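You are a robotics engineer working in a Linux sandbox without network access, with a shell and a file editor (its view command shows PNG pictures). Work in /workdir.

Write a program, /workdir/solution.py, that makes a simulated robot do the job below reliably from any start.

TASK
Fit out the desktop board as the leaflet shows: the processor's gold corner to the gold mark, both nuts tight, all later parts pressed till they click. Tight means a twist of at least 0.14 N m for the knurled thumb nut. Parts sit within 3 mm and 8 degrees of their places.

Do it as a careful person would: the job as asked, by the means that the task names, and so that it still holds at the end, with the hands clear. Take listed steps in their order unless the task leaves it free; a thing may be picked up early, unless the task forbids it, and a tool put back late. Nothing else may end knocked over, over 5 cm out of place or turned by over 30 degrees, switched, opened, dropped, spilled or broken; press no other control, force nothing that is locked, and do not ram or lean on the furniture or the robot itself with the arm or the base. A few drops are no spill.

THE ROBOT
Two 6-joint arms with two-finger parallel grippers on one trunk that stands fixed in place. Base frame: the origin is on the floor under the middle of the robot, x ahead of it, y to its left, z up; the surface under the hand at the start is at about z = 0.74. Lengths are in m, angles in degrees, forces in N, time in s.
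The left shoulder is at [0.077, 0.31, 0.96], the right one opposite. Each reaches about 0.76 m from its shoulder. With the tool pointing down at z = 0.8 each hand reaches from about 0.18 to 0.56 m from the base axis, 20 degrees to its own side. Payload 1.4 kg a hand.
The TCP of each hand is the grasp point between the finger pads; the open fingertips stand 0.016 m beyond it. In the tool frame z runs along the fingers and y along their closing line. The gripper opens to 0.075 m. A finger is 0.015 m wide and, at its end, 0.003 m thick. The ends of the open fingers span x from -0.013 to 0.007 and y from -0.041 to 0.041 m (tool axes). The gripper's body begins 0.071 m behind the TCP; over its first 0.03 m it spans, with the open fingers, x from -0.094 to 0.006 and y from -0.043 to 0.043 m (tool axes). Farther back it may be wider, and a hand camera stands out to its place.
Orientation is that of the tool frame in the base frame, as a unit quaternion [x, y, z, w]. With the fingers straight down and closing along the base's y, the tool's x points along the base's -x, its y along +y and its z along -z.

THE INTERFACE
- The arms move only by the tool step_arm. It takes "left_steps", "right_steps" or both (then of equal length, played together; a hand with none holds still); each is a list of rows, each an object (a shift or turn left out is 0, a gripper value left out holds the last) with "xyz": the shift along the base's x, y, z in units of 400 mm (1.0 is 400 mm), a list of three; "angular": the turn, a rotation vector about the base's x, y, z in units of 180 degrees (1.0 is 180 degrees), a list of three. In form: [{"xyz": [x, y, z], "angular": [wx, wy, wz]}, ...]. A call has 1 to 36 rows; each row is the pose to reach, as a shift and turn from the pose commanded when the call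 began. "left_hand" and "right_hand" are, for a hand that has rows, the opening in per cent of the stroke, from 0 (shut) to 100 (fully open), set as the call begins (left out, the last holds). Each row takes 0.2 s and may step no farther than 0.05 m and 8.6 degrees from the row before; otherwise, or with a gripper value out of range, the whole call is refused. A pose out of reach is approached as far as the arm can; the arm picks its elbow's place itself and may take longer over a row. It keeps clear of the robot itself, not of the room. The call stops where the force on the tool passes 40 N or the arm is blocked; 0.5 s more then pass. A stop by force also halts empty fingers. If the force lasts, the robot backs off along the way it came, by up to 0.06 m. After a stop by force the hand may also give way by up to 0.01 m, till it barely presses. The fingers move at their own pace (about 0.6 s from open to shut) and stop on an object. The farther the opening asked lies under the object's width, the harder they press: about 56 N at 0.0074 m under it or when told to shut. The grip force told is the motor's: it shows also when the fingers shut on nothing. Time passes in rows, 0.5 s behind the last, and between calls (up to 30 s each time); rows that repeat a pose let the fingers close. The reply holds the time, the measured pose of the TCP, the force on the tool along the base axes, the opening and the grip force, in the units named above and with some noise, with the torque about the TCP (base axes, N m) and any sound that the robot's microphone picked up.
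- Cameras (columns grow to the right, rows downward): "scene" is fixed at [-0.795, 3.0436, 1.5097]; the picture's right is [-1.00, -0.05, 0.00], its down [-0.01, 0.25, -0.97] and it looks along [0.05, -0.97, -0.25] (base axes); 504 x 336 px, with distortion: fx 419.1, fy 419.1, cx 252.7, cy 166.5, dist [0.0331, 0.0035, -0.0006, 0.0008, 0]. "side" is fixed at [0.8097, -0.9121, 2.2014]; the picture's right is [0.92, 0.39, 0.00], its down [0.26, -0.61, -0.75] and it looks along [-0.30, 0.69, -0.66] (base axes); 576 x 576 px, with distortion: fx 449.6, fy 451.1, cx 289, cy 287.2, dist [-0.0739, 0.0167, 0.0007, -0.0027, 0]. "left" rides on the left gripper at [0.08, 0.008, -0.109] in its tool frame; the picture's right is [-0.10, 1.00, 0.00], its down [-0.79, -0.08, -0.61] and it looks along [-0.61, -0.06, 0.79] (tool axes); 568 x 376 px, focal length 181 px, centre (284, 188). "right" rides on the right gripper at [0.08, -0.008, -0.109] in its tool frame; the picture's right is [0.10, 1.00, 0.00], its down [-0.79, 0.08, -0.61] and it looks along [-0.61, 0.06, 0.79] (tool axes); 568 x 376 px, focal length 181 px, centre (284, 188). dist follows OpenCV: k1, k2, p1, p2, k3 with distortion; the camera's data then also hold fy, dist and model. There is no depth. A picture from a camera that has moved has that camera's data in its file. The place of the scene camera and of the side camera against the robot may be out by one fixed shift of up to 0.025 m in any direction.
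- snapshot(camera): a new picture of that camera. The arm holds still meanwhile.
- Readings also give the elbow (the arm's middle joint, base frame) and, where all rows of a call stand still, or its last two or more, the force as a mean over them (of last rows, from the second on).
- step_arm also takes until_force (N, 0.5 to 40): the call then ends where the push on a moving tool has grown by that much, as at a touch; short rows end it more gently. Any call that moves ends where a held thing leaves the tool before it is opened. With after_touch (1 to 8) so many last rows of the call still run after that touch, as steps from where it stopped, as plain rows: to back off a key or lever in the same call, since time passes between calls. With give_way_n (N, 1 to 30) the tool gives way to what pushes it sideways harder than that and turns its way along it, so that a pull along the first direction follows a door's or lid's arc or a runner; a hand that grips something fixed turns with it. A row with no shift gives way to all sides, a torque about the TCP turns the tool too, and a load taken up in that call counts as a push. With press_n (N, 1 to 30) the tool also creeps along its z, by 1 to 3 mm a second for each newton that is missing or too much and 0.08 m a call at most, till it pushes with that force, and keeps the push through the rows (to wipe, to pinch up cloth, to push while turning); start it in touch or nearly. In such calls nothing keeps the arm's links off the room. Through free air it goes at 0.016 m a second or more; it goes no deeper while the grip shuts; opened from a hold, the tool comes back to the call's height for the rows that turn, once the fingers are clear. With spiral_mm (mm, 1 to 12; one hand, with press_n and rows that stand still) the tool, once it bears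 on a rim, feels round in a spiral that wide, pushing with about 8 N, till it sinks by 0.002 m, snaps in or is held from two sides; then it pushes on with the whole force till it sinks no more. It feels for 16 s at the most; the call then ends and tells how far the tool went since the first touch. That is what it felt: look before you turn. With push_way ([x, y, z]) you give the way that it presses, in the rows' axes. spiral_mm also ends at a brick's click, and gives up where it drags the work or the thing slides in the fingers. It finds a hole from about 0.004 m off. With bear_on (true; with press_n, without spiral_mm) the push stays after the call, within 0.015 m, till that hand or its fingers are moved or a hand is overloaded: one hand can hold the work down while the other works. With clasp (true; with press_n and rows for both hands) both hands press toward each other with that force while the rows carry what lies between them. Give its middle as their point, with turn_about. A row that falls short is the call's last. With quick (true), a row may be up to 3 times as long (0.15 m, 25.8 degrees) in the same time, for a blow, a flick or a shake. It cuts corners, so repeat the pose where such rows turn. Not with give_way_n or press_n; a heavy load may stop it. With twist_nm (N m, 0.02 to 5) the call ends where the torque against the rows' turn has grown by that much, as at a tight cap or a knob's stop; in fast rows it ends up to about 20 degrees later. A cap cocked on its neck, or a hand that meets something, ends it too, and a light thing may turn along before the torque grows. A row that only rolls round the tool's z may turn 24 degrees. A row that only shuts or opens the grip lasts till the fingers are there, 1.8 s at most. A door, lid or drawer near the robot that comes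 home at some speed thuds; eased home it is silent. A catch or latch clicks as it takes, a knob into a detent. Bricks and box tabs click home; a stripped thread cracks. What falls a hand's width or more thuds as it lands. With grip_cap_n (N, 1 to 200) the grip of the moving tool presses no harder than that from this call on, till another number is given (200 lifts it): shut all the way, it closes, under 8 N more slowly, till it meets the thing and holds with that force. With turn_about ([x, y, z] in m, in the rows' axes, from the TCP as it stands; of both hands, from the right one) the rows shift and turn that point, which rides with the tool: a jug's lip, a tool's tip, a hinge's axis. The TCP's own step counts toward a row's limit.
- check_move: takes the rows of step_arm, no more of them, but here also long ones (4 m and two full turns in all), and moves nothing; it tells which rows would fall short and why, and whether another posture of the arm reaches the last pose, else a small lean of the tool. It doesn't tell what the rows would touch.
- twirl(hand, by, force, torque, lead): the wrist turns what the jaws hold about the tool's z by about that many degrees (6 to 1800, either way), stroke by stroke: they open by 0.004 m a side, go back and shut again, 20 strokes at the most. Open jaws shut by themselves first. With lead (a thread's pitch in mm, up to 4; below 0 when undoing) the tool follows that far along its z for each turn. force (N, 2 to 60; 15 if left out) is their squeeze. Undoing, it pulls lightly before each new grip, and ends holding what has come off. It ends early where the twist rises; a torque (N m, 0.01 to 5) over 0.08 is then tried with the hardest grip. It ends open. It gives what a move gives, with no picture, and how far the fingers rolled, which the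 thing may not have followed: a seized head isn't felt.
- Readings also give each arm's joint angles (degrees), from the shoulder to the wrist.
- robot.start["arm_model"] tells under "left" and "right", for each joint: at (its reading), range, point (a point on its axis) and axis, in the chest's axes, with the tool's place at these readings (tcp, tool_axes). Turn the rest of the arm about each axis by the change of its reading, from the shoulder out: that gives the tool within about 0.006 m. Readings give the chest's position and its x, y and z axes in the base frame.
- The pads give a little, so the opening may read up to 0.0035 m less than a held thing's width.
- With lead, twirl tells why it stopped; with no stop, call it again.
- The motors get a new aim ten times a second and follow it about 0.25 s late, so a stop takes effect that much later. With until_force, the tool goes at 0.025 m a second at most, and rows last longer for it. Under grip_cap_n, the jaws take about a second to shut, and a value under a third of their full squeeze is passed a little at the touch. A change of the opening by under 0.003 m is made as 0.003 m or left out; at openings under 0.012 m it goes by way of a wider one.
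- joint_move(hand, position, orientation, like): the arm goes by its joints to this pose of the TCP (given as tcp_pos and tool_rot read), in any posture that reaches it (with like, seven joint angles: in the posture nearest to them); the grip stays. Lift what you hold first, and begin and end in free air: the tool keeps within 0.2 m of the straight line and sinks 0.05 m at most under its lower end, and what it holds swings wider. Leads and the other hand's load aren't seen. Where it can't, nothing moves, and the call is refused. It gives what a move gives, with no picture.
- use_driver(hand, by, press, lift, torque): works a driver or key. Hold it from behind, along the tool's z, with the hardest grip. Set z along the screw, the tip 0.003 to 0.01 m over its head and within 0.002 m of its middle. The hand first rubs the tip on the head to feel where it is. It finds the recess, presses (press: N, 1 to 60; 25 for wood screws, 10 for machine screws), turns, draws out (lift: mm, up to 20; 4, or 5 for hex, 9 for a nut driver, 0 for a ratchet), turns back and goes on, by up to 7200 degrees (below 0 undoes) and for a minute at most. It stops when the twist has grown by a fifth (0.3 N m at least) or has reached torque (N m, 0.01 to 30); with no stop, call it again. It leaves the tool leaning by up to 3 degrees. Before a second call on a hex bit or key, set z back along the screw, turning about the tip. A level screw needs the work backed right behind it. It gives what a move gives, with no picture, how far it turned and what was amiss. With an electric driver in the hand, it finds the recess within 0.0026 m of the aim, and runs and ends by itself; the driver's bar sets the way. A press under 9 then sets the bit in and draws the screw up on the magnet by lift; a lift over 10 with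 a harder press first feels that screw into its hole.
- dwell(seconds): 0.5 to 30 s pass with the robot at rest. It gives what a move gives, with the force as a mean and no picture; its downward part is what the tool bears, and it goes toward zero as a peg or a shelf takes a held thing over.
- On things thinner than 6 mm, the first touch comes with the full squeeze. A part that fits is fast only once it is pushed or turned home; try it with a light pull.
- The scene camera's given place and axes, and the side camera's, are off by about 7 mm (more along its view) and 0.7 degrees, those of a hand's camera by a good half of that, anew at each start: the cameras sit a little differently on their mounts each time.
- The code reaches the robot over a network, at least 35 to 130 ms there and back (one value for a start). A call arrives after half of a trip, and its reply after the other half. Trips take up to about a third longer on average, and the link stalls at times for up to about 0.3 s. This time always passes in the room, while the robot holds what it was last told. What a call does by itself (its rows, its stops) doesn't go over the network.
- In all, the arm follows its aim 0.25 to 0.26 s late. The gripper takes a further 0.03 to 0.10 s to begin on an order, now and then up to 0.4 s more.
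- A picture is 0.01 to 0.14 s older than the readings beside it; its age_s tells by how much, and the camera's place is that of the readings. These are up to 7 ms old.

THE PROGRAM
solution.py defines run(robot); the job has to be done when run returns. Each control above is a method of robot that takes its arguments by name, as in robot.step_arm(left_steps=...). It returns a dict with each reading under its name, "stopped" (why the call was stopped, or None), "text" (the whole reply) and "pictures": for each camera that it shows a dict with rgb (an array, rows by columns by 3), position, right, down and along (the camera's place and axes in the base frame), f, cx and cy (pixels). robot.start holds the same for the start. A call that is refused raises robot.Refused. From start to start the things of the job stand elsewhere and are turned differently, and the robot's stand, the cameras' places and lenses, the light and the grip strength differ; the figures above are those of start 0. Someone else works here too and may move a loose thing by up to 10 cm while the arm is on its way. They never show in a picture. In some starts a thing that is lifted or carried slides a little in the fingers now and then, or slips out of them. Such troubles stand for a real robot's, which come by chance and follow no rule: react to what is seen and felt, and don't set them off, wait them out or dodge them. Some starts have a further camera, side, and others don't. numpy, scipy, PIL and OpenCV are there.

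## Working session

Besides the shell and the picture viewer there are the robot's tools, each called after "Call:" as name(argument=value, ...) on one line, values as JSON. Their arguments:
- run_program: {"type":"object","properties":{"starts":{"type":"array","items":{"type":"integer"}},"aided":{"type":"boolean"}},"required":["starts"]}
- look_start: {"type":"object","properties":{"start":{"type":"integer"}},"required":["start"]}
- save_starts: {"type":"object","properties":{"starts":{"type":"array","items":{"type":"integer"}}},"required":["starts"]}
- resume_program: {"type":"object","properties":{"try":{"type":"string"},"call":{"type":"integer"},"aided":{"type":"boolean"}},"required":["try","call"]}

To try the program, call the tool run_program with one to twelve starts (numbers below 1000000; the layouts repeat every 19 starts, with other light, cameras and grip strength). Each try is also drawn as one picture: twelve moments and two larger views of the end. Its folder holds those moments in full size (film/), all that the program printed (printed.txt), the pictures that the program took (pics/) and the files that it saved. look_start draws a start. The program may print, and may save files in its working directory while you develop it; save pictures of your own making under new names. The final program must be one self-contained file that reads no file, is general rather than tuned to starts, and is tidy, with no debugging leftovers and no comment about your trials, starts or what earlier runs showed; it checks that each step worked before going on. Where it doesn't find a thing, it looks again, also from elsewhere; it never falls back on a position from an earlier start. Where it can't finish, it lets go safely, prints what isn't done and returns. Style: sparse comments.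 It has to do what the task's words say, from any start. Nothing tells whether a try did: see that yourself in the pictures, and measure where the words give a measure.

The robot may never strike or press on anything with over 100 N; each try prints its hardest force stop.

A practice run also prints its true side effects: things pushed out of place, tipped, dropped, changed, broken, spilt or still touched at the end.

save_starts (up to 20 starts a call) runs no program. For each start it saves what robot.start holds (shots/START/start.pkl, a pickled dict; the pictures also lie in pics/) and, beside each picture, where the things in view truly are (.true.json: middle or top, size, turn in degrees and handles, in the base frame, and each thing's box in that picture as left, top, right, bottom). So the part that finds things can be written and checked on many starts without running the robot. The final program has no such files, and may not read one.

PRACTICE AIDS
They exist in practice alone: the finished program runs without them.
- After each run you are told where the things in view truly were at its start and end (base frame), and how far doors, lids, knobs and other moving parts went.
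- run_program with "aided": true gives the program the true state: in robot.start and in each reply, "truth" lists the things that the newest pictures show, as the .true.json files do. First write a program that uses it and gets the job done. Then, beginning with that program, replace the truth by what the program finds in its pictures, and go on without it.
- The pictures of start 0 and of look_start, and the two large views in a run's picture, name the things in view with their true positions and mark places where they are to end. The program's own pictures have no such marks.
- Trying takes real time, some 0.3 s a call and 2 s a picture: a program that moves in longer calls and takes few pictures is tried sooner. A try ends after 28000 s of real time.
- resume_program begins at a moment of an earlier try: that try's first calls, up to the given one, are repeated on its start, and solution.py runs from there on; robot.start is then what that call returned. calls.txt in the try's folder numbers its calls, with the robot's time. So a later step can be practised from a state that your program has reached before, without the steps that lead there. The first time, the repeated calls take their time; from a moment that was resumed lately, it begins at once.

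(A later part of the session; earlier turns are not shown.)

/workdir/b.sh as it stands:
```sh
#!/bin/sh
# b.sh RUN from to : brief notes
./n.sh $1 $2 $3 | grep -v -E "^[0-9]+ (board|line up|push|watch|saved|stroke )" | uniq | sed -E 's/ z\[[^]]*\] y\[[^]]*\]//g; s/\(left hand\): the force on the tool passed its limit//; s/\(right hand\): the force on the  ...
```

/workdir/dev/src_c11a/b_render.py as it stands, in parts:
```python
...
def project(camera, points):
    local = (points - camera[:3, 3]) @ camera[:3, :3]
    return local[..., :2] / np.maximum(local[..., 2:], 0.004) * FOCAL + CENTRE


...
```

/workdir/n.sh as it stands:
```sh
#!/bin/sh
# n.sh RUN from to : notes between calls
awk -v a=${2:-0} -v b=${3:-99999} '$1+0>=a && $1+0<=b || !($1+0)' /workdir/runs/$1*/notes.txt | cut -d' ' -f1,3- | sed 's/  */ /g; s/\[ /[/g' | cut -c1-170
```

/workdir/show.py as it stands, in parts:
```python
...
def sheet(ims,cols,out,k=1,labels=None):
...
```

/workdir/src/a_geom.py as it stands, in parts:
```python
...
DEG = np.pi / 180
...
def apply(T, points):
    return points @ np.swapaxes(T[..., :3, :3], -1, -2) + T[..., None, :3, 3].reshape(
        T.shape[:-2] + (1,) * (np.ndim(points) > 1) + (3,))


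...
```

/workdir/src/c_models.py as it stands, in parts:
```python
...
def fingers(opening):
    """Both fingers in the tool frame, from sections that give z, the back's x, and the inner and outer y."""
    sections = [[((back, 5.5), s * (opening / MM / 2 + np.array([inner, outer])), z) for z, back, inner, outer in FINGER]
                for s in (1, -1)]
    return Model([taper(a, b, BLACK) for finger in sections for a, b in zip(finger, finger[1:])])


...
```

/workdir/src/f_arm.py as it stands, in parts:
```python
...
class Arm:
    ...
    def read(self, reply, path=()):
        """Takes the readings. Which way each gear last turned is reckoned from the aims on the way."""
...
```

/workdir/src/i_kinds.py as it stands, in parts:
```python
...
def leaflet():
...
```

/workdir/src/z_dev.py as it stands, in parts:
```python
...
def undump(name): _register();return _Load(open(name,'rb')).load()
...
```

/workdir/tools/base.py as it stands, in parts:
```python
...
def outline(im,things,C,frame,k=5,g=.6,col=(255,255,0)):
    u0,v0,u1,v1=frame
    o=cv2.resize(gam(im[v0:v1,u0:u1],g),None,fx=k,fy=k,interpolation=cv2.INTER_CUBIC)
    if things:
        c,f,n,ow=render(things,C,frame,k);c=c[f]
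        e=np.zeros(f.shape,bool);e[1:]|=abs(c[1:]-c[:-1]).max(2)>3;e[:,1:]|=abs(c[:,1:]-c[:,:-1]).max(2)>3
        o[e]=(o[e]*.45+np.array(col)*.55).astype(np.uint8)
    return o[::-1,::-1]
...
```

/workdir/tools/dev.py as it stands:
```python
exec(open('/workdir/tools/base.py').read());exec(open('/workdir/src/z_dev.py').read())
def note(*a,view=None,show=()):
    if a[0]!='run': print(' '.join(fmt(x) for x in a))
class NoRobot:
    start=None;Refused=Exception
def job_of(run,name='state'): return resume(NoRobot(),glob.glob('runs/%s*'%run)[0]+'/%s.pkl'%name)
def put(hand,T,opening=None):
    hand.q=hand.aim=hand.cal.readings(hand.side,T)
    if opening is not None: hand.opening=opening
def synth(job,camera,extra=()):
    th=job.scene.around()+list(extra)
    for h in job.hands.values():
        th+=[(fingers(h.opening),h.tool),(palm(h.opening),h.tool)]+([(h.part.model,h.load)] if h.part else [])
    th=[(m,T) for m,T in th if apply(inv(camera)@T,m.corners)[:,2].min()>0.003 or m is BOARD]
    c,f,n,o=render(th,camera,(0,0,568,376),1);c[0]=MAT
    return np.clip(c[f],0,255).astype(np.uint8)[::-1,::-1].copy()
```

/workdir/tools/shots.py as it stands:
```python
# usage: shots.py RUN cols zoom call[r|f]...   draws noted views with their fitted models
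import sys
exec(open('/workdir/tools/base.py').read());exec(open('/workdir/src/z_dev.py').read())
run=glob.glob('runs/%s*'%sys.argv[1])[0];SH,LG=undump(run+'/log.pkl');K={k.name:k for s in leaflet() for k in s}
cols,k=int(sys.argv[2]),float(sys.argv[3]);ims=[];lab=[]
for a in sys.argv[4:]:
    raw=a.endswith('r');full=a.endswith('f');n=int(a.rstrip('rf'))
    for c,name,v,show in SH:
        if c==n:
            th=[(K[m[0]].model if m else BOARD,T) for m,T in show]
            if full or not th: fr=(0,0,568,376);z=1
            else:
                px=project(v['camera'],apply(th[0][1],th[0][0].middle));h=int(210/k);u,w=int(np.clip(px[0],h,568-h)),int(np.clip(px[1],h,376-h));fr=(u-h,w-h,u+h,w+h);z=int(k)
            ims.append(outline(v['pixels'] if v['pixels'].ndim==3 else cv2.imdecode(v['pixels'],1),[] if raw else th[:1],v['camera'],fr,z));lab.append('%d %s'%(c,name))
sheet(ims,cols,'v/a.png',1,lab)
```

View /workdir/v/a.png

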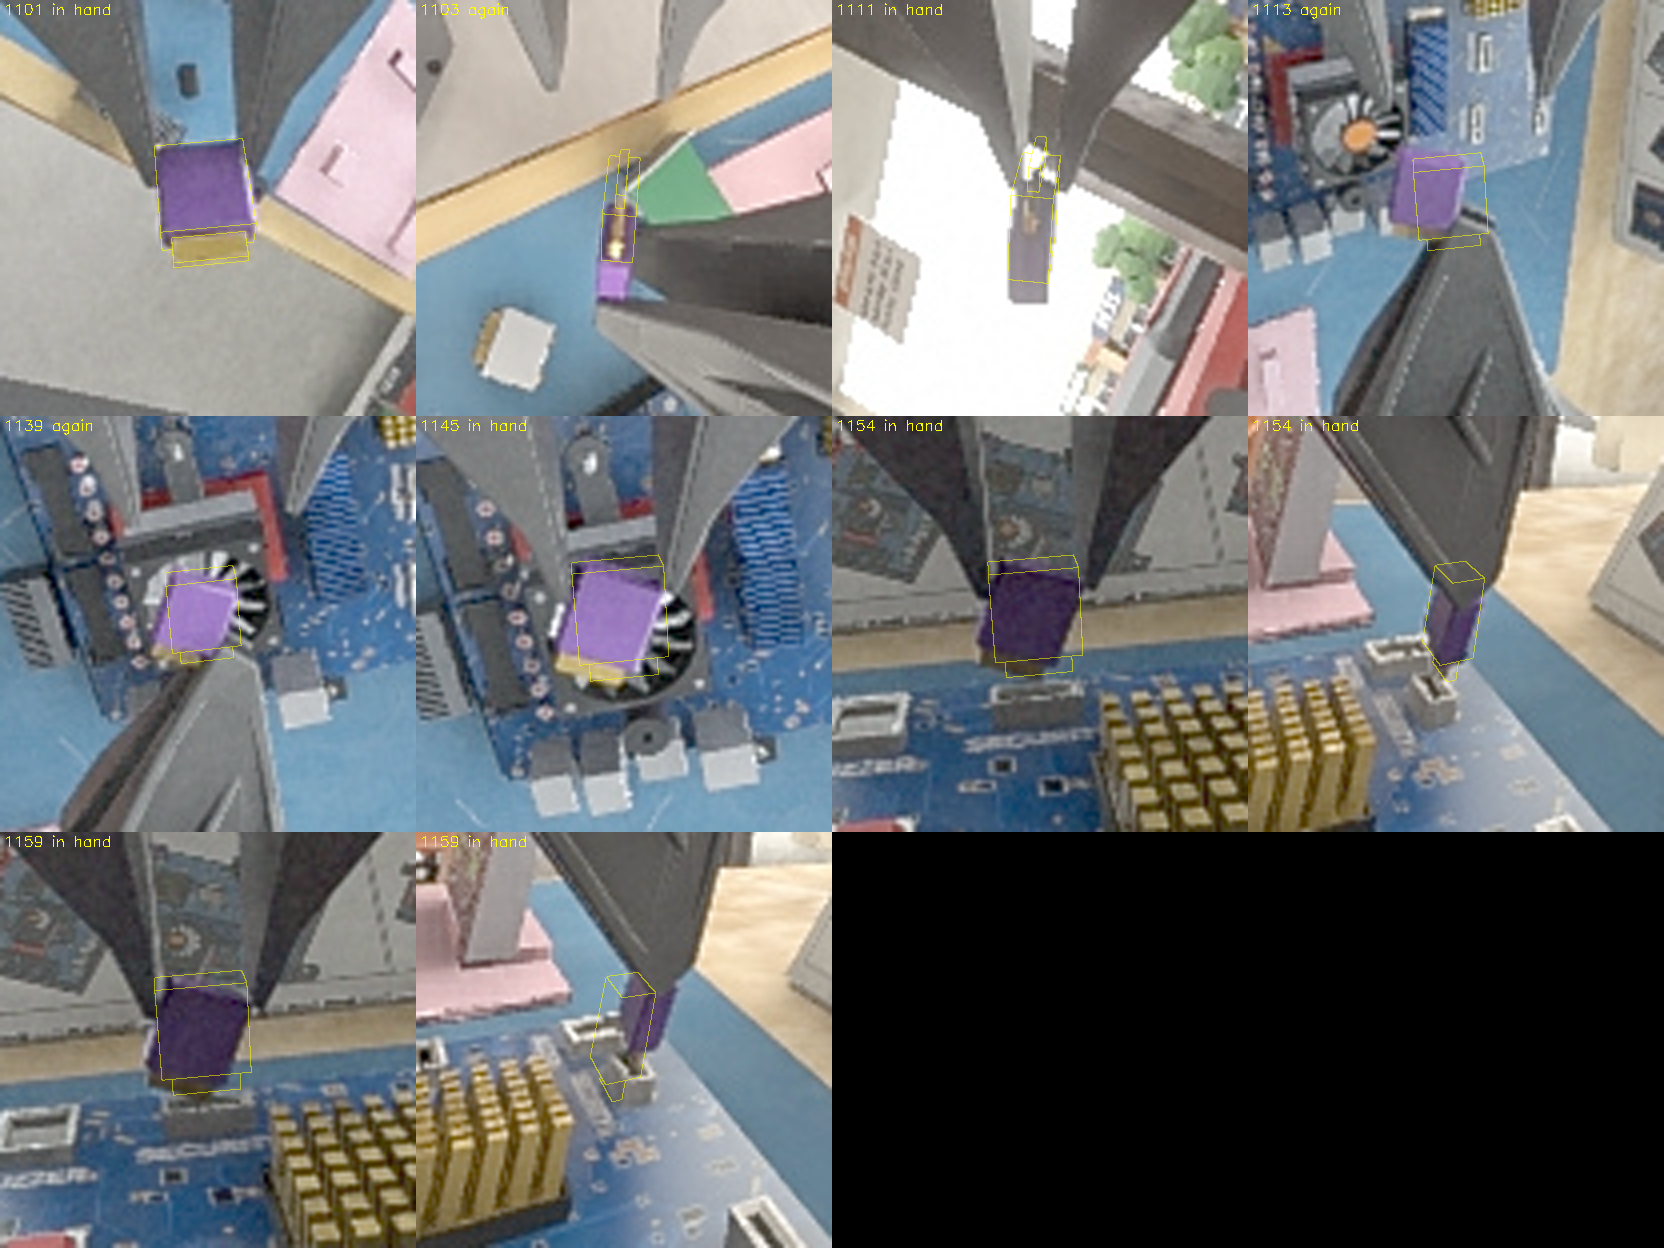

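```bash
cd /workdir; cat > t72.py <<'E'
import sys
exec(open('/workdir/tools/dev.py').read())
K={k.name:k for s in leaflet() for k in s}
ims=[];lab=[]
for run,calls in (('034_start4',(1103,1113,1139,576,1277,501)),('034_start3',()),):
  SH,LG=undump('runs/%s/log.pkl'%run)
  for c,name,v,show in SH:
    if c in calls and name=='again':
        tool,opening,links=v['other']
        th=[(fingers(opening),tool)]+[(K[m[0]].model,T) for m,T in show]
        px=project(v['camera'],apply(th[1][1],th[1][0].middle));h=80;u,w=int(np.clip(px[0],h,568-h)),int(np.clip(px[1],h,376-h));fr=(u-h,w-h,u+h,w+h)
        ims.append(outline(cv2.imdecode(v['pixels'],1),th,v['camera'],fr,3));lab.append('%d'%c)
        print(c,v['side'],(v['q']/DEG).round(),np.sqrt(np.diag(v['doubt']))*1e3)
sheet(ims,3,'v/a.png',1,lab)
E
python3 t72.py; cat src/e_calib.py
```

```text
501 right [ 26.   7.  31.  23.  53. -32.] [0.83 0.93 0.69 1.61 2.15 1.94]
576 left [-19.  32.  -4.  41. -54.  44.] [0.97 1.02 0.67 2.47 2.41 2.08]
1103 right [ 77.   9.  11.  53. -24. -74.] [0.93 1.45 0.73 2.   1.66 2.94]
1113 left [  1.  10.  29.  22. -64. -98.] [0.97 1.   0.87 2.19 2.53 2.15]
1139 left [ -6.  49. -15.  62. -61. -85.] [0.75 0.76 0.6  1.81 2.27 1.74]
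1277 right [ 54.  -4.  41.  20.  16. -96.] [0.75 1.09 0.82 1.83 1.81 2.2 ]

# ---------------------------------------------------------------- calibration of the arms

def carry(offset):
    """Maps a step about one point to the same motion about a point offset from it."""
    A = np.broadcast_to(np.eye(6), offset.shape[:-1] + (6, 6)).copy()
    A[..., :3, 3:] = np.cross(offset[..., None, :], np.eye(3))
    return A


class Calibration:
    """Joint errors, the arms' bases, the camera mounts and the board's pose, fitted to all sightings so far.

    A joint's error is an offset plus terms in its load, its backlash and its angle."""

    JOINT_MEAN = DEG * np.ravel([[0.03, 0.73, -0.51, -0.3, 0, -0.4], [0, 0.01, 0.18, 0.22, -0.08, -0.03],
                                 [-0.07, -0.06, -0.01, 0.03, -0.06, 0.03], [0.53, -0.04, 0.1, 0.27, -0.76, -0.12],
                                 [-1.14, -0.72, 0.22, -0.29, 0.36, 0], [1.83, 1.33, 0.32, 0.12, 0.87, -0.07]])
    JOINT_SD = DEG * np.ravel([[0.15, 0.2, 0.15, 0.2, 0.2, 0.2], [0.01, 0.01, 0.015, 0.05, 0.1, 0.2], [0.025] * 6,
                               [0.1] * 6, [0.12] * 6, [0.15] * 6])
    # Each row is one cause of error, with its share in the six offsets (degrees) and in the base's place (mm).
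    CAUSES = np.array([[0.06, -0.06, 0.24, 2.2, 0, 0, 9.9, -0.8, -0.7], [-0.43, -0.12, 0.06, 0, 1.5, 0, 0, -1.2, 0],
                       [0, 0, 0.04, 0, 0, 2.2, 0.25, -1, 0.3], [0, 0, 0.3, 0, 0, 0, 1.6, 0, 0.4]])
    BASE_MEAN, BASE_SD = np.array([[0.4, 0.8, 1], [0.7, 1, 0.9]]) * MM
    MOUNT_SD = np.r_[0.003, 0.003, 0.007, np.full(3, 0.3 * DEG)]
    BOARD_SD = np.r_[0.1, 0.1, 0.002, 0.05 * DEG, 0.05 * DEG, 8 * DEG]
    JITTER = DEG * np.array([0.08, 0.03, 0.04, 0.08, 0.08, 0.07])
    SIZE = len(JOINT_SD) + 9

    def __init__(self, mounts):
        self.nominal = dict(mounts, board=pose(p=(0.54, -0.05, BOARD_Z)))
        self.covariance = np.diag(np.r_[np.tile(np.r_[self.JOINT_SD, self.BASE_SD, self.MOUNT_SD], 2), self.BOARD_SD] ** 2)
        for side in SIDE:
            joints, base, _ = self.columns(side)
            causes = np.zeros((len(self.CAUSES), len(self.covariance)))
            causes[:, joints][:, :6], causes[:, base] = self.CAUSES[:, :6] * DEG, self.CAUSES[:, 6:] * MM
            self.covariance += causes.T @ causes
        self.precision = np.linalg.inv(self.covariance)
        self.x = self.prior = np.r_[np.tile(np.r_[self.JOINT_MEAN, self.BASE_MEAN, np.zeros(6)], 2), np.zeros(6)]
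        self.sightings = {side: [] for side in SIDE}
        self.fingers = {side: [] for side in SIDE}

    def columns(self, side):
        end = self.SIZE * (1 + (side == 'right'))
        return slice(end - self.SIZE, end - 9), slice(end - 9, end - 6), slice(end - 6, end)

    @staticmethod
    def terms(side, q, lag):
        swing = q - (0, 0.7, 0, 0.3, 0, 0)
        waves = np.sin(swing), 1 - np.cos(swing), np.sin(2 * swing) - 2 * np.sin(swing)
        return np.hstack([np.diag(t) for t in (np.ones(6), weight_torque(side, q), lag, *waves)])

    @property
    def board(self):
        return moved(self.nominal['board'], self.x[-6:])

    def base(self, side):
        return self.x[self.columns(side)[1]]

    def mount(self, side):
        return self.nominal[side] @ moved(np.eye(4), self.x[self.columns(side)[2]])

    def error(self, side, q, lag=np.zeros(6)):
        return self.terms(side, q, lag) @ self.x[self.columns(side)[0]]

    def tool(self, side, q, lag=np.zeros(6)):
        """Where the tool truly is at these readings."""
        return shifted(fk(side, q + self.error(side, q, lag)), self.base(side))

    def reach(self, side, T):
        """Roughly the readings at which the tool has these poses, and the room to their limits."""
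        error = self.error(side, DEG * np.array([0, 45, -20, 40, 0, 0]))
        q, room = ik(side, shifted(T, -self.base(side)), error)
        return q - error, room

    def readings(self, side, T, lag=np.zeros(6)):
        true = q = ik(side, shifted(T, -self.base(side)))[0]
        for _ in range(3):
            q = true - self.error(side, q, lag)
        return q

    def camera_model(self, side, q, terms):
        """Cameras, and how the board's apparent pose depends on the unknowns and on the joints."""
        joints, base, mount = self.columns(side)
        tools, origins, axes = chain(side, q + terms @ self.x[joints])
        cameras, centre = shifted(tools, self.x[base]) @ self.mount(side), self.board[:3, 3]
        by_joint = np.concatenate([np.cross(axes, centre - self.x[base] - origins), axes], 2).transpose(0, 2, 1)
        axes = np.zeros((len(q), 6, 6))
        axes[:, :3, :3] = axes[:, 3:, 3:] = cameras[:, :3, :3]
        J = np.zeros((len(q), 6, len(self.x)))
        J[..., joints], J[..., mount] = by_joint @ terms, carry(centre - cameras[:, :3, 3]) @ axes
        J[:, :3, base], J[..., -6:] = np.eye(3), -np.eye(6)
        return cameras, J, (by_joint * self.JITTER ** 2) @ by_joint.transpose(0, 2, 1)

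    def predict(self, view):
        """Places the view's camera, and tells how uncertain the board's pose is in it."""
        terms = self.terms(view.side, view.q, view.lag)
        cameras, J, jitter = self.camera_model(view.side, view.q[None], terms[None])
        view.camera, view.tool = cameras[0], cameras[0] @ inv(self.mount(view.side))
        return J[0] @ self.covariance @ J[0].T + jitter[0] + spread(0.2, 0.02)

    def add_board(self, view, fit):
        noise = np.linalg.inv(fit.information + np.linalg.inv(spread(30, 20))) + spread(0.15, 0.03)
        self.sightings[view.side].append((view.q, self.terms(view.side, view.q, view.lag), inv(view.camera) @ fit.T, noise))

    def add_fingers(self, side, seen, information):
        self.fingers[side].append((seen, information))

    def solve(self, rounds=2):
        for _ in range(rounds):
            H, g = self.precision.copy(), self.precision @ (self.x - self.prior)
            for side in SIDE:
                if self.sightings[side]:
                    q, terms, seen, noise = [np.array(a) for a in zip(*self.sightings[side])]
                    cameras, J, jitter = self.camera_model(side, q, terms)
                    boards, board = cameras @ seen, self.board
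                    r = np.c_[boards[:, :3, 3] - board[:3, 3], rotvec(boards[:, :3, :3] @ board[:3, :3].T)]
                    W = np.linalg.inv(noise + jitter)
                    if len(r) > 5:
                        W /= 1 + np.einsum('ni,nij,nj->n', r, W, r)[:, None, None] / 20
                    H += np.einsum('nia,nib->ab', J, W @ J)
                    g += np.einsum('nia,nij,nj->a', J, W, r)
                mount, columns = self.mount(side), self.columns(side)[2]
                J = carry(-mount[:3, 3]) @ np.kron(np.eye(2), mount[:3, :3])
                for seen, W in self.fingers[side]:
                    H[columns, columns] += J.T @ W @ J
                    g[columns] += J.T @ W @ difference(mount @ seen, np.eye(4))
            self.covariance = np.linalg.inv(H)
            self.x = self.x - self.covariance @ g


def ground_map(view, z, corner, size, pitch):
    """The picture as seen from above on the level z, with x along the rows and y down the columns."""
    x, y = np.meshgrid(*[c + np.arange(n) * pitch for c, n in zip(corner, size)])
    points = np.stack([x, y, np.full_like(x, z)], -1)
    pixels = project(view.camera, points)
    seen = ((points - view.camera[:3, 3]) @ view.camera[:3, 2] > 0.01) & (pixels > 0).all(-1)
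    seen &= (pixels < (WIDTH - 1, HEIGHT - 1)).all(-1) & (sample(view.blocked, pixels) == 0)
    return sample(view.crop((0, 0, WIDTH, HEIGHT)), pixels), seen


def search_board(view):
    """Rough poses of the board in a picture, the likeliest first."""
    pitch, corner, half = 0.003, np.array([0.25, -0.42]), 50
    image, seen = ground_map(view, BOARD_Z, corner, (210, 250), pitch)
    image[~seen] = np.median(image[seen], 0)
    found = []
    for yaw, size in itertools.product(np.arange(-15, 16, 5) * DEG, (0.9, 1.0, 1.1)):
        above = pose(np.diag([1., -1, -1]), (0, 0, pitch * FOCAL / size))
        frame = (WIDTH // 2 - half, HEIGHT // 2 - half, WIDTH // 2 + half, HEIGHT // 2 + half)
        colours, face, _, _ = render([(BOARD, pose(rz(yaw)))], above, frame)
        colours[0] = MAT
        score = cv2.matchTemplate(blur(image, 1.2), blur(shrink(colours[face], 2)[::-1], 1.2), cv2.TM_CCOEFF_NORMED)
        _, best, _, at = cv2.minMaxLoc(score)
        centre, eye = np.r_[corner + (np.add(at, half) - 0.5) * pitch, BOARD_Z], view.camera[:3, 3]
        found.append((best, pose(rz(yaw), eye + (centre - eye) / size)))
    return [T for _, T in sorted(found, key=lambda f: -f[0])]
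```

View /workdir/v/a.png

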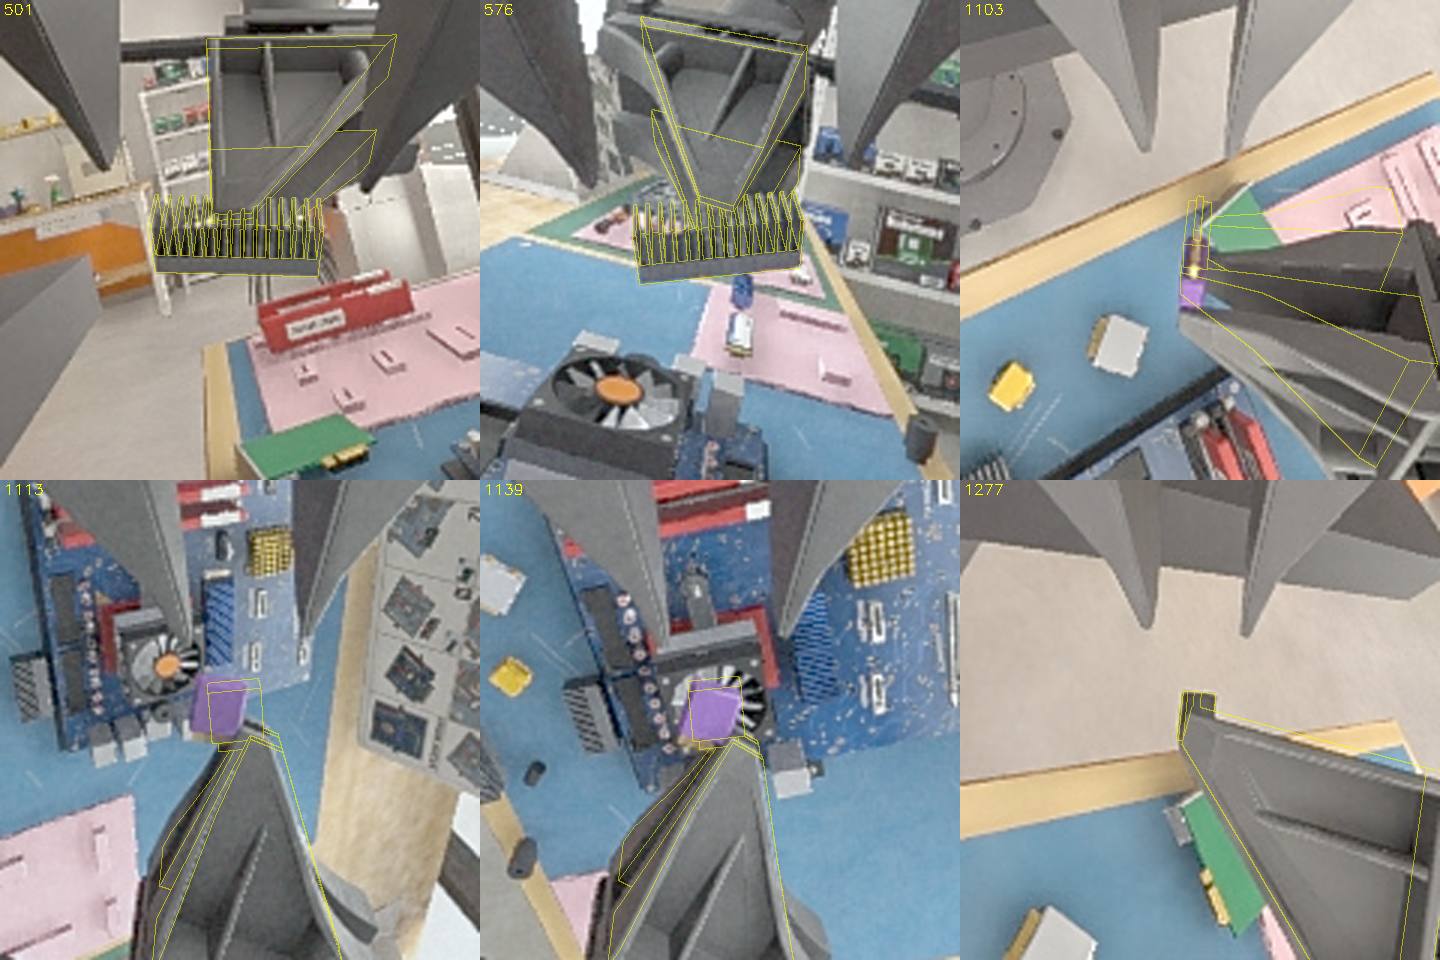

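```bash
cd /workdir; sed -n 1,150p src/h_find.py
```

```text
# ---------------------------------------------------------------- finding things

def tones(rgb):
    """Brightness and two colour differences, all logarithmic."""
    return np.log(np.asarray(rgb, np.float32) + 12) @ np.float32([[1 / 3, 1, 0], [1 / 3, -1, -1], [1 / 3, 0, 1]])


def likeness(seen, colour, light=0.3, gloss=0.25, noise=0.05):
    """The log-likelihood of tones for a surface of this colour."""
    tone = tones(colour)
    chroma = norm(tone[1:])
    sd = np.array([light, noise + gloss * chroma, noise + 0.05 * chroma])
    whiten = (rx(np.arctan2(tone[2], tone[1])) / sd).astype(np.float32)
    miss = (seen - tone) @ whiten
    return -0.5 * np.einsum('...i,...i', miss, miss)


def outline_mask(camera, bodies, margin=0):
    """The pixels that convex bodies cover, each given by its corners."""
    mask = np.zeros((HEIGHT, WIDTH), np.uint8)
    for corners in bodies:
        if ((corners - camera[:3, 3]) @ camera[:3, 2]).max() > 0.004:
            cv2.fillConvexPoly(mask, cv2.convexHull(np.round(project(camera, corners) * 4).astype(np.int32)), 1, shift=2)
    return cv2.dilate(mask, np.ones((2 * margin + 1,) * 2))


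def bodies_of(things):
    return [apply(T, corners) for model, T in things for corners in model.hulls]


def balance(view, cast, board):
    """Sets the view's gain so that the mat, the pads and the table have their usual colours."""
    v, u = np.mgrid[2:HEIGHT:5, 2:WIDTH:5].reshape(2, -1)
    sight = rays(view.camera, np.c_[u, v].astype(float))
    ground = view.camera[:3, 3] + sight * ((TABLE_Z - view.camera[2, 3]) / np.minimum(sight[:, 2], -1e-6))[:, None]
    ground = abs(apply(inv(board), ground)[:, :2])
    usable = (ground < (0.21, 0.4)).all(1) & (ground > 0.135).any(1) & (view.blocked[v, u] == 0)
    pixels, gain = view.pixels[v[usable], u[usable]].astype(np.float32), cast
    for gloss in (0.3, 0.2, 0.15) if len(pixels) else ():
        fits = np.array([likeness(tones(pixels / gain), colour, 0.4, gloss) for colour in GROUNDS])
        ratios = (pixels / GROUNDS[fits.argmax(0)])[fits.max(0) > -3]
        if len(ratios) > 150:
            light = ratios.mean(1, keepdims=True)
            gain = np.median(ratios / light, 0) * np.percentile(light, 60)
    view.gain = np.float32(gain)


def strangeness(view, zones):
    """How unlike the ground each pixel is, from 0 to 1. zones: where the mat, a pad and the bare table may show."""
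    image = blur(view.crop((0, 0, WIDTH, HEIGHT)), 0.5)
    seen, light = tones(image), image.mean(2)
    strange = np.ones((HEIGHT, WIDTH), np.float32)
    for zone, colour, tolerance in zip(zones, GROUNDS, (0.12, 0.1, 0.14)):
        near = np.float32(zone & (likeness(seen, colour, 0.3, 0.12, 0.04) > -3.5))[..., None]
        sums = blur(shrink(np.dstack([image * near, near]), 8), 2.5) + 0.01 * np.append(colour, np.float32(1))
        ground = cv2.resize(sums[..., :3] / sums[..., 3:], (WIDTH, HEIGHT))
        ratio = light / ground.mean(2)
        hue = norm(image - ground * ratio[..., None]) / (light + 15) / tolerance - 0.5
        unlike = np.maximum(hue, np.maximum((0.62 - ratio) / 0.24, (ratio - 1.3) / 0.4))
        np.minimum(strange, np.maximum(unlike, 0), out=strange, where=zone)
    return strange


class Votes:
    """For the pixels of a window, how well they go with a colour: 1 if so, -1 if they show the ground."""

    def __init__(self, view, frame, hidden):
        part = np.s_[frame[1]:frame[3], frame[0]:frame[2]]
        self.seen, self.strange = tones(blur(view.crop(frame), 0.6)), view.strange[part]
        self.open = np.float32(hidden[part] == 0)

    def of(self, colour):
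        light = np.interp(np.mean(colour), (50, 170), (0.55, 0.35))
        alike = np.clip(1.3 + likeness(self.seen, np.multiply(colour, 0.85), light, 0.3, 0.1) / 4, -0.6, 1)
        return (self.strange * (alike + 1) - 1) * self.open


class Skin:
    """Points spread over a model's outside, with the area, direction and colour of each."""

    def __init__(self, model):
        size = model.high - model.low
        pitch = np.sqrt((size * np.roll(size, 1)).sum() / 130)
        frame = (WIDTH // 2 - 16, HEIGHT // 2 - 16, WIDTH // 2 + 16, HEIGHT // 2 + 16)
        pixels = np.stack(np.meshgrid(np.arange(frame[0], frame[2]), np.arange(frame[1], frame[3])), -1).astype(float)
        points, normals, colours = [], [], []
        for R in [np.eye(3), rx(np.pi)] + [turn(axis, s * np.pi / 2) for axis in (0, 1) for s in (1, -1)]:
            camera = pose(R @ rz(0.4), model.middle - R[:, 2] * (pitch * FOCAL + size @ abs(R[:, 2]) / 2))
            _, face, near, _ = render([(model, np.eye(4))], camera, frame, 1)
            points.append(camera[:3, 3] + rays(camera, pixels[face > 0]) / near[face > 0][:, None])
            normals.append(np.tile(-R[:, 2] * pitch ** 2, (len(points[-1]), 1)))
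            colours.append(model.colours[face[face > 0] - 1])
        self.points, self.normals = np.vstack(points), np.vstack(normals)
        self.palette, self.shades = np.unique(np.vstack(colours), axis=0, return_inverse=True)
        self.shades = self.shades.ravel()
        self.main = self.palette[np.bincount(self.shades, np.exp(self.normals[:, 2] / pitch ** 2)).argmax()]


class Match:
    """Rates poses of one model near a place by the colours in a few views."""

    def __init__(self, skin, views, place, radius, hidden):
        self.skin, self.sheets = skin, []
        for view in views:
            frame = window(view.camera, place + radius * np.array(list(itertools.product((-1, 1), (-1, 1), (-0.4, 0.6)))), 2)
            if min(frame[2] - frame[0], frame[3] - frame[1]) > 4:
                votes = Votes(view, frame, hidden(view))
                sheets = [blur(votes.of(colour), 0.6) for colour in skin.palette] + [votes.open]
                self.sheets.append((view.camera, frame, np.pad(sheets, ((0, 0), (1, 1), (1, 1))), sharpness(view, place)))

    def rate(self, poses, scale=1.0):
        """The area that agrees less the area that doesn't, and the whole area in sight."""
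        middle = self.skin.points.mean(0)
        points = middle + scale * (self.skin.points - middle)
        score, area, weight = np.zeros(len(poses)), np.zeros(len(poses)), 1e-9
        for camera, frame, sheets, worth in self.sheets:
            M = (inv(camera) @ poses).astype(np.float32)
            local = M[:, :3, :3] @ np.float32(points.T) + M[:, :3, 3:]
            depth = np.maximum(local[:, 2], 0.004)
            u, v = [np.clip(local[:, k] / depth * FOCAL + np.float32(CENTRE[k] - frame[k] + 1.5), 0,
                            sheets.shape[2 - k] - 1).astype(np.int32) for k in (0, 1)]
            eye = apply(inv(M), np.zeros((1, 3)))[:, 0] - middle
            facing = np.maximum(np.float32(eye / norm(eye)[:, None]) @ np.float32(self.skin.normals.T), 0) * scale ** 2
            score += worth * (facing * sheets[self.skin.shades, v, u]).sum(1)
            area += worth * (facing * sheets[-1, v, u]).sum(1)
            weight += worth
        return score / weight, area / weight

    def climb(self, poses, step, angle):
        """Moves each pose over the table to where it rates best."""
        steps = np.vstack([np.zeros(4), np.eye(4), -np.eye(4)])
        for size in (1, 1, 1, 0.5, 0.5, 0.25):
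            tries = pose(rz(steps[:, 3] * angle * size) @ poses[:, None, :3, :3], 0 * X)
            centres = apply(poses, self.skin.points.mean(0, keepdims=True)) + steps[:, :3] * (1, 1, 0) * step * size
            tries[..., :3, 3] = centres - tries[..., :3, :3] @ self.skin.points.mean(0)
            score = self.rate(tries.reshape(-1, 4, 4))[0].reshape(len(poses), -1)
            poses = tries[np.arange(len(poses)), score.argmax(1)]
        return poses, score.max(1)


def sharpness(view, points):
    """Pixels to the square millimetre of ground."""
    sight = points - view.camera[:3, 3]
    depth = sight @ view.camera[:3, 2]
    return np.where(depth > 0.02, np.maximum(-sight[..., 2], 0) * (FOCAL * MM) ** 2 / np.maximum(depth, 0.02) ** 3, 0) * (
        depth / norm(sight)) ** 3
```

```bash
cd /workdir; ./b.sh 034_start4 1518 1693 | cut -c1-170| head -42
```

```text
1518 ===== network card 0
1521 examine network card ((0.65 249 0.82) (0.69 231 0.68) (0.32 108 0.70) (0.13 51 0.63)) at[332 118 750]
1521 pick network card left 6.34 at[322 131 762] 66.0mm 75.0mm 16.0mm True
1524 ag0.59 [2.52.3-2.9]mm 1527 ag0.59 [2.90.3-2.9]mm 1530 ag0.57 [1.60.4-3.9]mm 1533 ag0.58 [-0.10.2-4.7]mm 1536 ag0.54 [1.50.2-6.6]mm 1539 ag0.67 [-1.53.2-11.2]mm 1542 
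1549 examine network card ((0.57 250 0.79) (0.60 249 0.68) (0.40 151 0.77) (0.43 189 0.69)) at[338 117 749]
1549 pick network card left 6.47 at[324 139 760] 52.0mm 68.0mm 14.2mm True
1552 ag0.63 [3.11.0.4]mm 1555 ag0.65 [0.40.40. 1557 shut 47.4mm [52.]mm 50
1559 ih((0.65 1559 next [inf] 2.0mm 3.63 True
1561 ih((0.61 1561 hand over left at[366 4 919] at[365 -4 920] 2.0mm 58.0mm [6.9]mm
1563 ag0.84 [2.7-1.2-13.8]mm 1566 ag0.50 [5.3-3.9-9.9]mm 1569 ag0.40 [1.30.6-8.5]mm 1572 ag0.42 [5.-10.8-4.2]mm 1575 ag0.44 [3.6-10.1-5.5]mm 1578 ag0.47 [5.6-15.9-0.7]mm 
1587 ih((0.73 1587 next [inf] 2.0mm 3.63 True
1589 ih((0.74 1589 hand over left at[367 5 919] at[365 -3 920] 2.0mm 58.0mm [6.8]mm
1591 ag0.89 [6.9-3.6-15.6]mm 1594 ag0.81 [4.9-1.8-12.6]mm 1597 ag0.77 [-24.5-3.75.5]mm 1600 ag0.89 [-22.7-1.94.1]mm 1603 ag0.80 [-1.319.2-5.1]mm 1606 ag0.68 [-3.22.9-3.9]
1615 ih((0.73 1615 next [inf] 2.0mm 3.65 True
1617 ih((0.73 1617 hand over left at[366 4 920] at[364 -4 922] 2.0mm 58.0mm [6.5]mm
1619 ag0.82 [4.9-2.6-12.5]mm 1622 ag0.43 [2.6-1.3-10.6]mm 1625 ag0.36 [1.1-0.7-8.7]mm 1628 ag0.45 [1.8-1.5-7.3]mm 1631 ag0.50 [2.8-1.7-5.3]mm 1634 ag0.56 [1.4-2.2-3.9]mm 
1643 ih((0.48 1643 next [inf] 2.0mm 3.77 True
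1645 ih((0.64 1645 hand over left at[375 -29 923] at[372 -38 924] 2.0mm 58.0mm [6.8]mm
1647 ag0.45 [9.-8.2-15.2]mm 1650 ag0.33 [6.-3.4-11.3]mm 1653 ag0.32 [5.7-4.4-9.1]mm 1656 ag0.40 [5.7-3.5-7.7]mm 1659 ag0.26 1663 ih((0.60 1663 next [inf] 2.0mm 3.79 True
1665 ih((0.65 1665 hand over left at[376 -28 923] at[373 -37 924] 2.0mm 58.0mm [6.7]mm
1667 ag0.42 [8.4-0.7-15.5]mm 1670 ag0.60 [6.-1.2-12. 1673 ag0.60 [6.5-2.8-10.2]mm 1676 ag0.59 [7.1-3.4-8.5]mm 1679 ag0.67 [7.6-3.8-7.6]mm 1682 ag0.59 [7.2-4.4-6.2]mm 1685
1688 EXC Budget()
1691 !! left hand : row 29 (row 29: the arm would meet the robot's body; short by 0.007 m and 6.0 degrees)
1692 DROPPED Stuck('the left arm met something on its way')
1693 !! heard: thud, thud
1693 ===== video card 0
```

```bash
cd /workdir; python3 tools/shots.py 034_start4 4 2 1521 1521r 1552 1559 1559r 1563 1591 1591r
```

```text
(no output)
```

View /workdir/v/a.png

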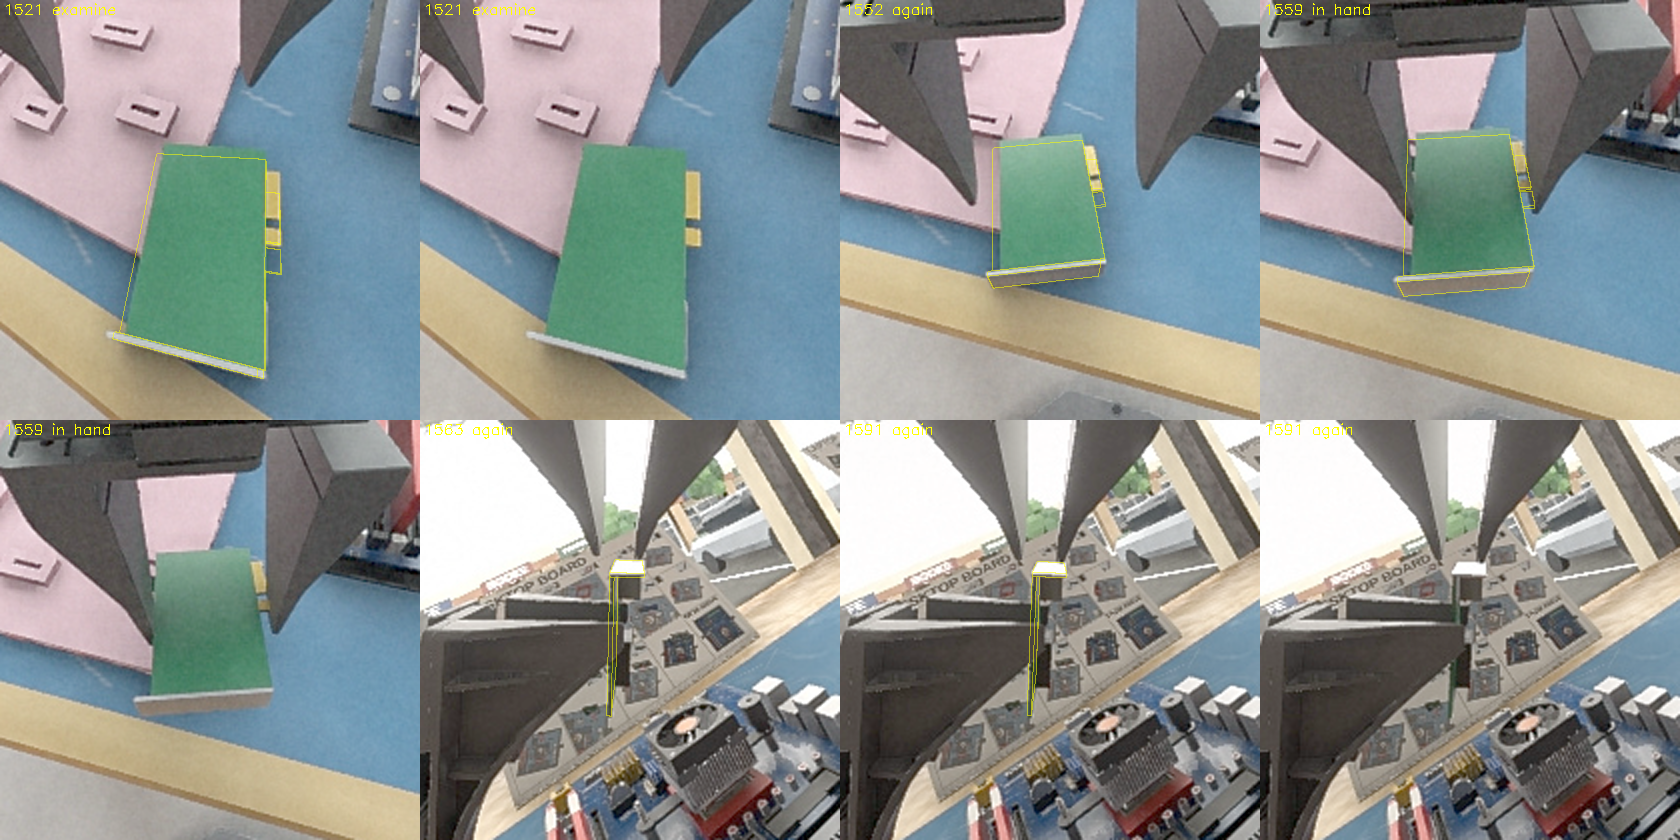

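```bash
cd /workdir; ./b.sh 034_start8 1130 1275 | cut -c1-190| grep -v "^12[0-2]"| head -40; echo; ./b.sh 034_start3 456 528 | cut -c1-170| head -20;
```

```text
1132 ih((0.68 1132 peck [0. 0. 0.]mm 2.6mm [0.2 -0.2 1.2 0.7 0.2 -0.4] [-1.7 -1.5 10.7]
1133 !! heard: snap
1136 ===== security module 0
1139 examine security module ((0.82 162 0.74) (0.77 155 0.63) (0.64 114 0.64) (0.54 116 0.58)) at[717 298 743]
1139 STUCK there is no way to get the security module to its place
1139 EXC Stuck('there is no way to get the security module to its place')
1139 ===== buzzer 0
1142 examine buzzer ((0.46 9.10 0.28) (0.35 11.34 0.48) (0.19 7.19 0.26) (0.11 7.95 0.42)) at[425 399 746]
1142 pick buzzer left 2.65 at[424 381 756] 11.9mm 27.9mm 14.9mm False
1145 ag0.39 [5.71.7-5.5]mm 1148 ag0.20 1151 examine buzzer ((0.65 28 0.32) (0.59 27 0.31) (0.51 16.89 0.34) (0.51 21 0.28)) at[420 386 746]
1151 pick buzzer left 13.77 at[434 391 758] 11.9mm 27.9mm 13.8mm True
1154 ag0.83 [2.24.6-3.4]mm 1157 ag0.59 [4.9-1.6-7.7]mm 1160 ag0.61 [3.9-2.-7.3]mm 1163 ag0.63 [1.-0.-7.7]mm 1166 ag0.55 [0.6-1.8-7.3]mm 1169 ag0.54 [0.-1.8-7.1]mm 1172 ag0.43 [0.20.1-6.1]mm 
1179 examine buzzer ((0.23 32 0.48) (0.22 30 0.48) (0.24 30 0.42) (0.25 34 0.36)) at[421 380 746]
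1182 examine buzzer ((0.42 41 0.17) (0.41 43 0.18) (0.23 52 0.21) (0.23 47 0.16)) at[422 383 747]
1182 refind at[407 384 746]
1185 examine buzzer ((0.89 45 0.37) (0.87 45 0.31) (0.35 14.06 0.39) (0.31 15.40 0.39)) at[425 391 746]
1185 STUCK there is no way to get the buzzer to its place
1185 EXC Stuck('there is no way to get the buzzer to its place')
1185 ===== start button 0
1188 examine start button ((0.96 188 0.90) (0.67 88 0.84) (0.52 105 0.78) (0.38 68 0.79)) at[359 -163 748]
1188 pick start button right 6.71 at[354 -171 758] 20.0mm 36.0mm 14.9mm True
1191 ag0.95 [0.50.2-0.3]mm 1193 shut 19.0mm [20.]mm 51
1195 ih((0.87 1195 next [inf] 2.0mm 6.78 True
1197 ih((0.80 1197 hand over right at[308 -23 896] at[302 -5 913] 20.0mm 14.0mm [3.9]mm
1199 ag0.92 [-1.60.10.9]mm 1202 ag0.94 [1.20.2-0.1]mm 1204 shut 19.0mm [20.]mm 51
1231 examine wireless module ((0.61 74 0.35) (0.24 50 0.52) (0.30 39 0.35)) at[251 153 740]
1231 pick wireless module right 0.61 at[251 152 760] 9.0mm 25.0mm 32.8mm False
1234 ag0.09 1237 examine wireless module () ()
1240 examine wireless module ((0.84 73 0.31) (0.37 53 0.24) (0.27 57 0.30) (0.18 25 0.23)) at[247 161 744]
1240 pick wireless module left 4.65 at[247 149 756] 30.0mm 46.0mm 11.1mm True
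1244 ag0.58 [-0.62.3-1.2]mm 1247 ag0.45 [-1.3.1-1.1]mm 1250 ag0.39 [-0.30.2-0.6]mm 1252 shut 0.00 [30.]mm 39
1257 examine wireless module ((0.68 58 0.19) (0.46 80 0.20) (0.27 41 0.32) (0.21 35 0.29)) at[251 134 740]
1257 pick wireless module right 0.61 at[251 132 760] 9.0mm 25.0mm 32.7mm False
1260 ag0.13 1263 examine wireless module () ()
1266 examine wireless module ((0.70 80 0.56) (0.58 89 0.67) (0.52 92 0.69) (0.21 34 0.57)) at[259 156 755]
1266 pick wireless module right 0.68 at[258 128 760] 9.0mm 25.0mm 27.9mm False
1269 ag0.58 [1.90.4-0.4]mm 1272 ag0.9mm 1272 STUCK the wireless module could not be picked up
1272 EXC Stuck('the wireless module could not be picked up')
1272 ===== network card 0
1275 examine network card ((0.76 213 0.78) (0.80 199 0.65) (0.69 223 0.69) (0.49 114 0.75)) at[376 157 751]

456 pressed right at[464 -91 824] True
456 ===== square heat sink 0
459 examine square heat sink ((0.99 429 0.91) (0.64 122 0.73) (0.40 151 0.70) (0.22 66 0.71)) at[650 303 739]
459 pick square heat sink left 10.11 at[662 304 757] 36.0mm 52.0mm 16.6mm True
462 ag0.75 [1.21.2-1.1]mm 465 ag0.71 [1.80.-1. 468 ag0.65 [-3.-0.31.2]mm 471 ag0.63 [2.20.6-0. 473 shut 35.0mm [36.]mm 60
475 ih((0.86 475 next [inf] 2.0mm 8.57 True
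477 ih((0.77 477 hand over left at[418 -18 940] at[402 -36 966] 36.0mm 18.0mm [11.1]mm
479 ag0.00 483 ih((0.77 483 next [inf] 2.0mm 8.56 True
485 ih((0.79 485 hand over left at[372 4 922] at[363 -13 943] 36.0mm 22.0mm [5.8]mm
487 ag0.00 491 ih((0.81 491 next [inf] 2.0mm 8.41 True
493 ih((0.81 493 hand over left at[370 4 921] at[362 -13 942] 36.0mm 22.0mm [5.4]mm
495 ag0.00 499 ih((0.80 499 next [inf] 2.0mm 8.34 True
501 ih((0.79 501 hand over left at[369 4 922] at[361 -13 943] 36.0mm 22.0mm [6.]mm
503 ag0.00 507 ih((0.79 507 next [inf] 2.0mm 8.38 True
509 ih((0.80 509 hand over left at[369 4 922] at[360 -13 943] 36.0mm 22.0mm [5.5]mm
511 ag0.00 515 ih((0.78 515 next [inf] 2.0mm 8.38 True
517 ih((0.81 517 hand over left at[368 4 923] at[360 -14 944] 36.0mm 22.0mm [5.5]mm
519 ag0.00 522 STUCK there is no way to get the square heat sink to its place
523 !! left hand : row 19 (row 19: the arm would meet the robot's body; short by 0.012 m and 3.0 degrees)
524 EXC Stuck('the left arm met something on its way')
```

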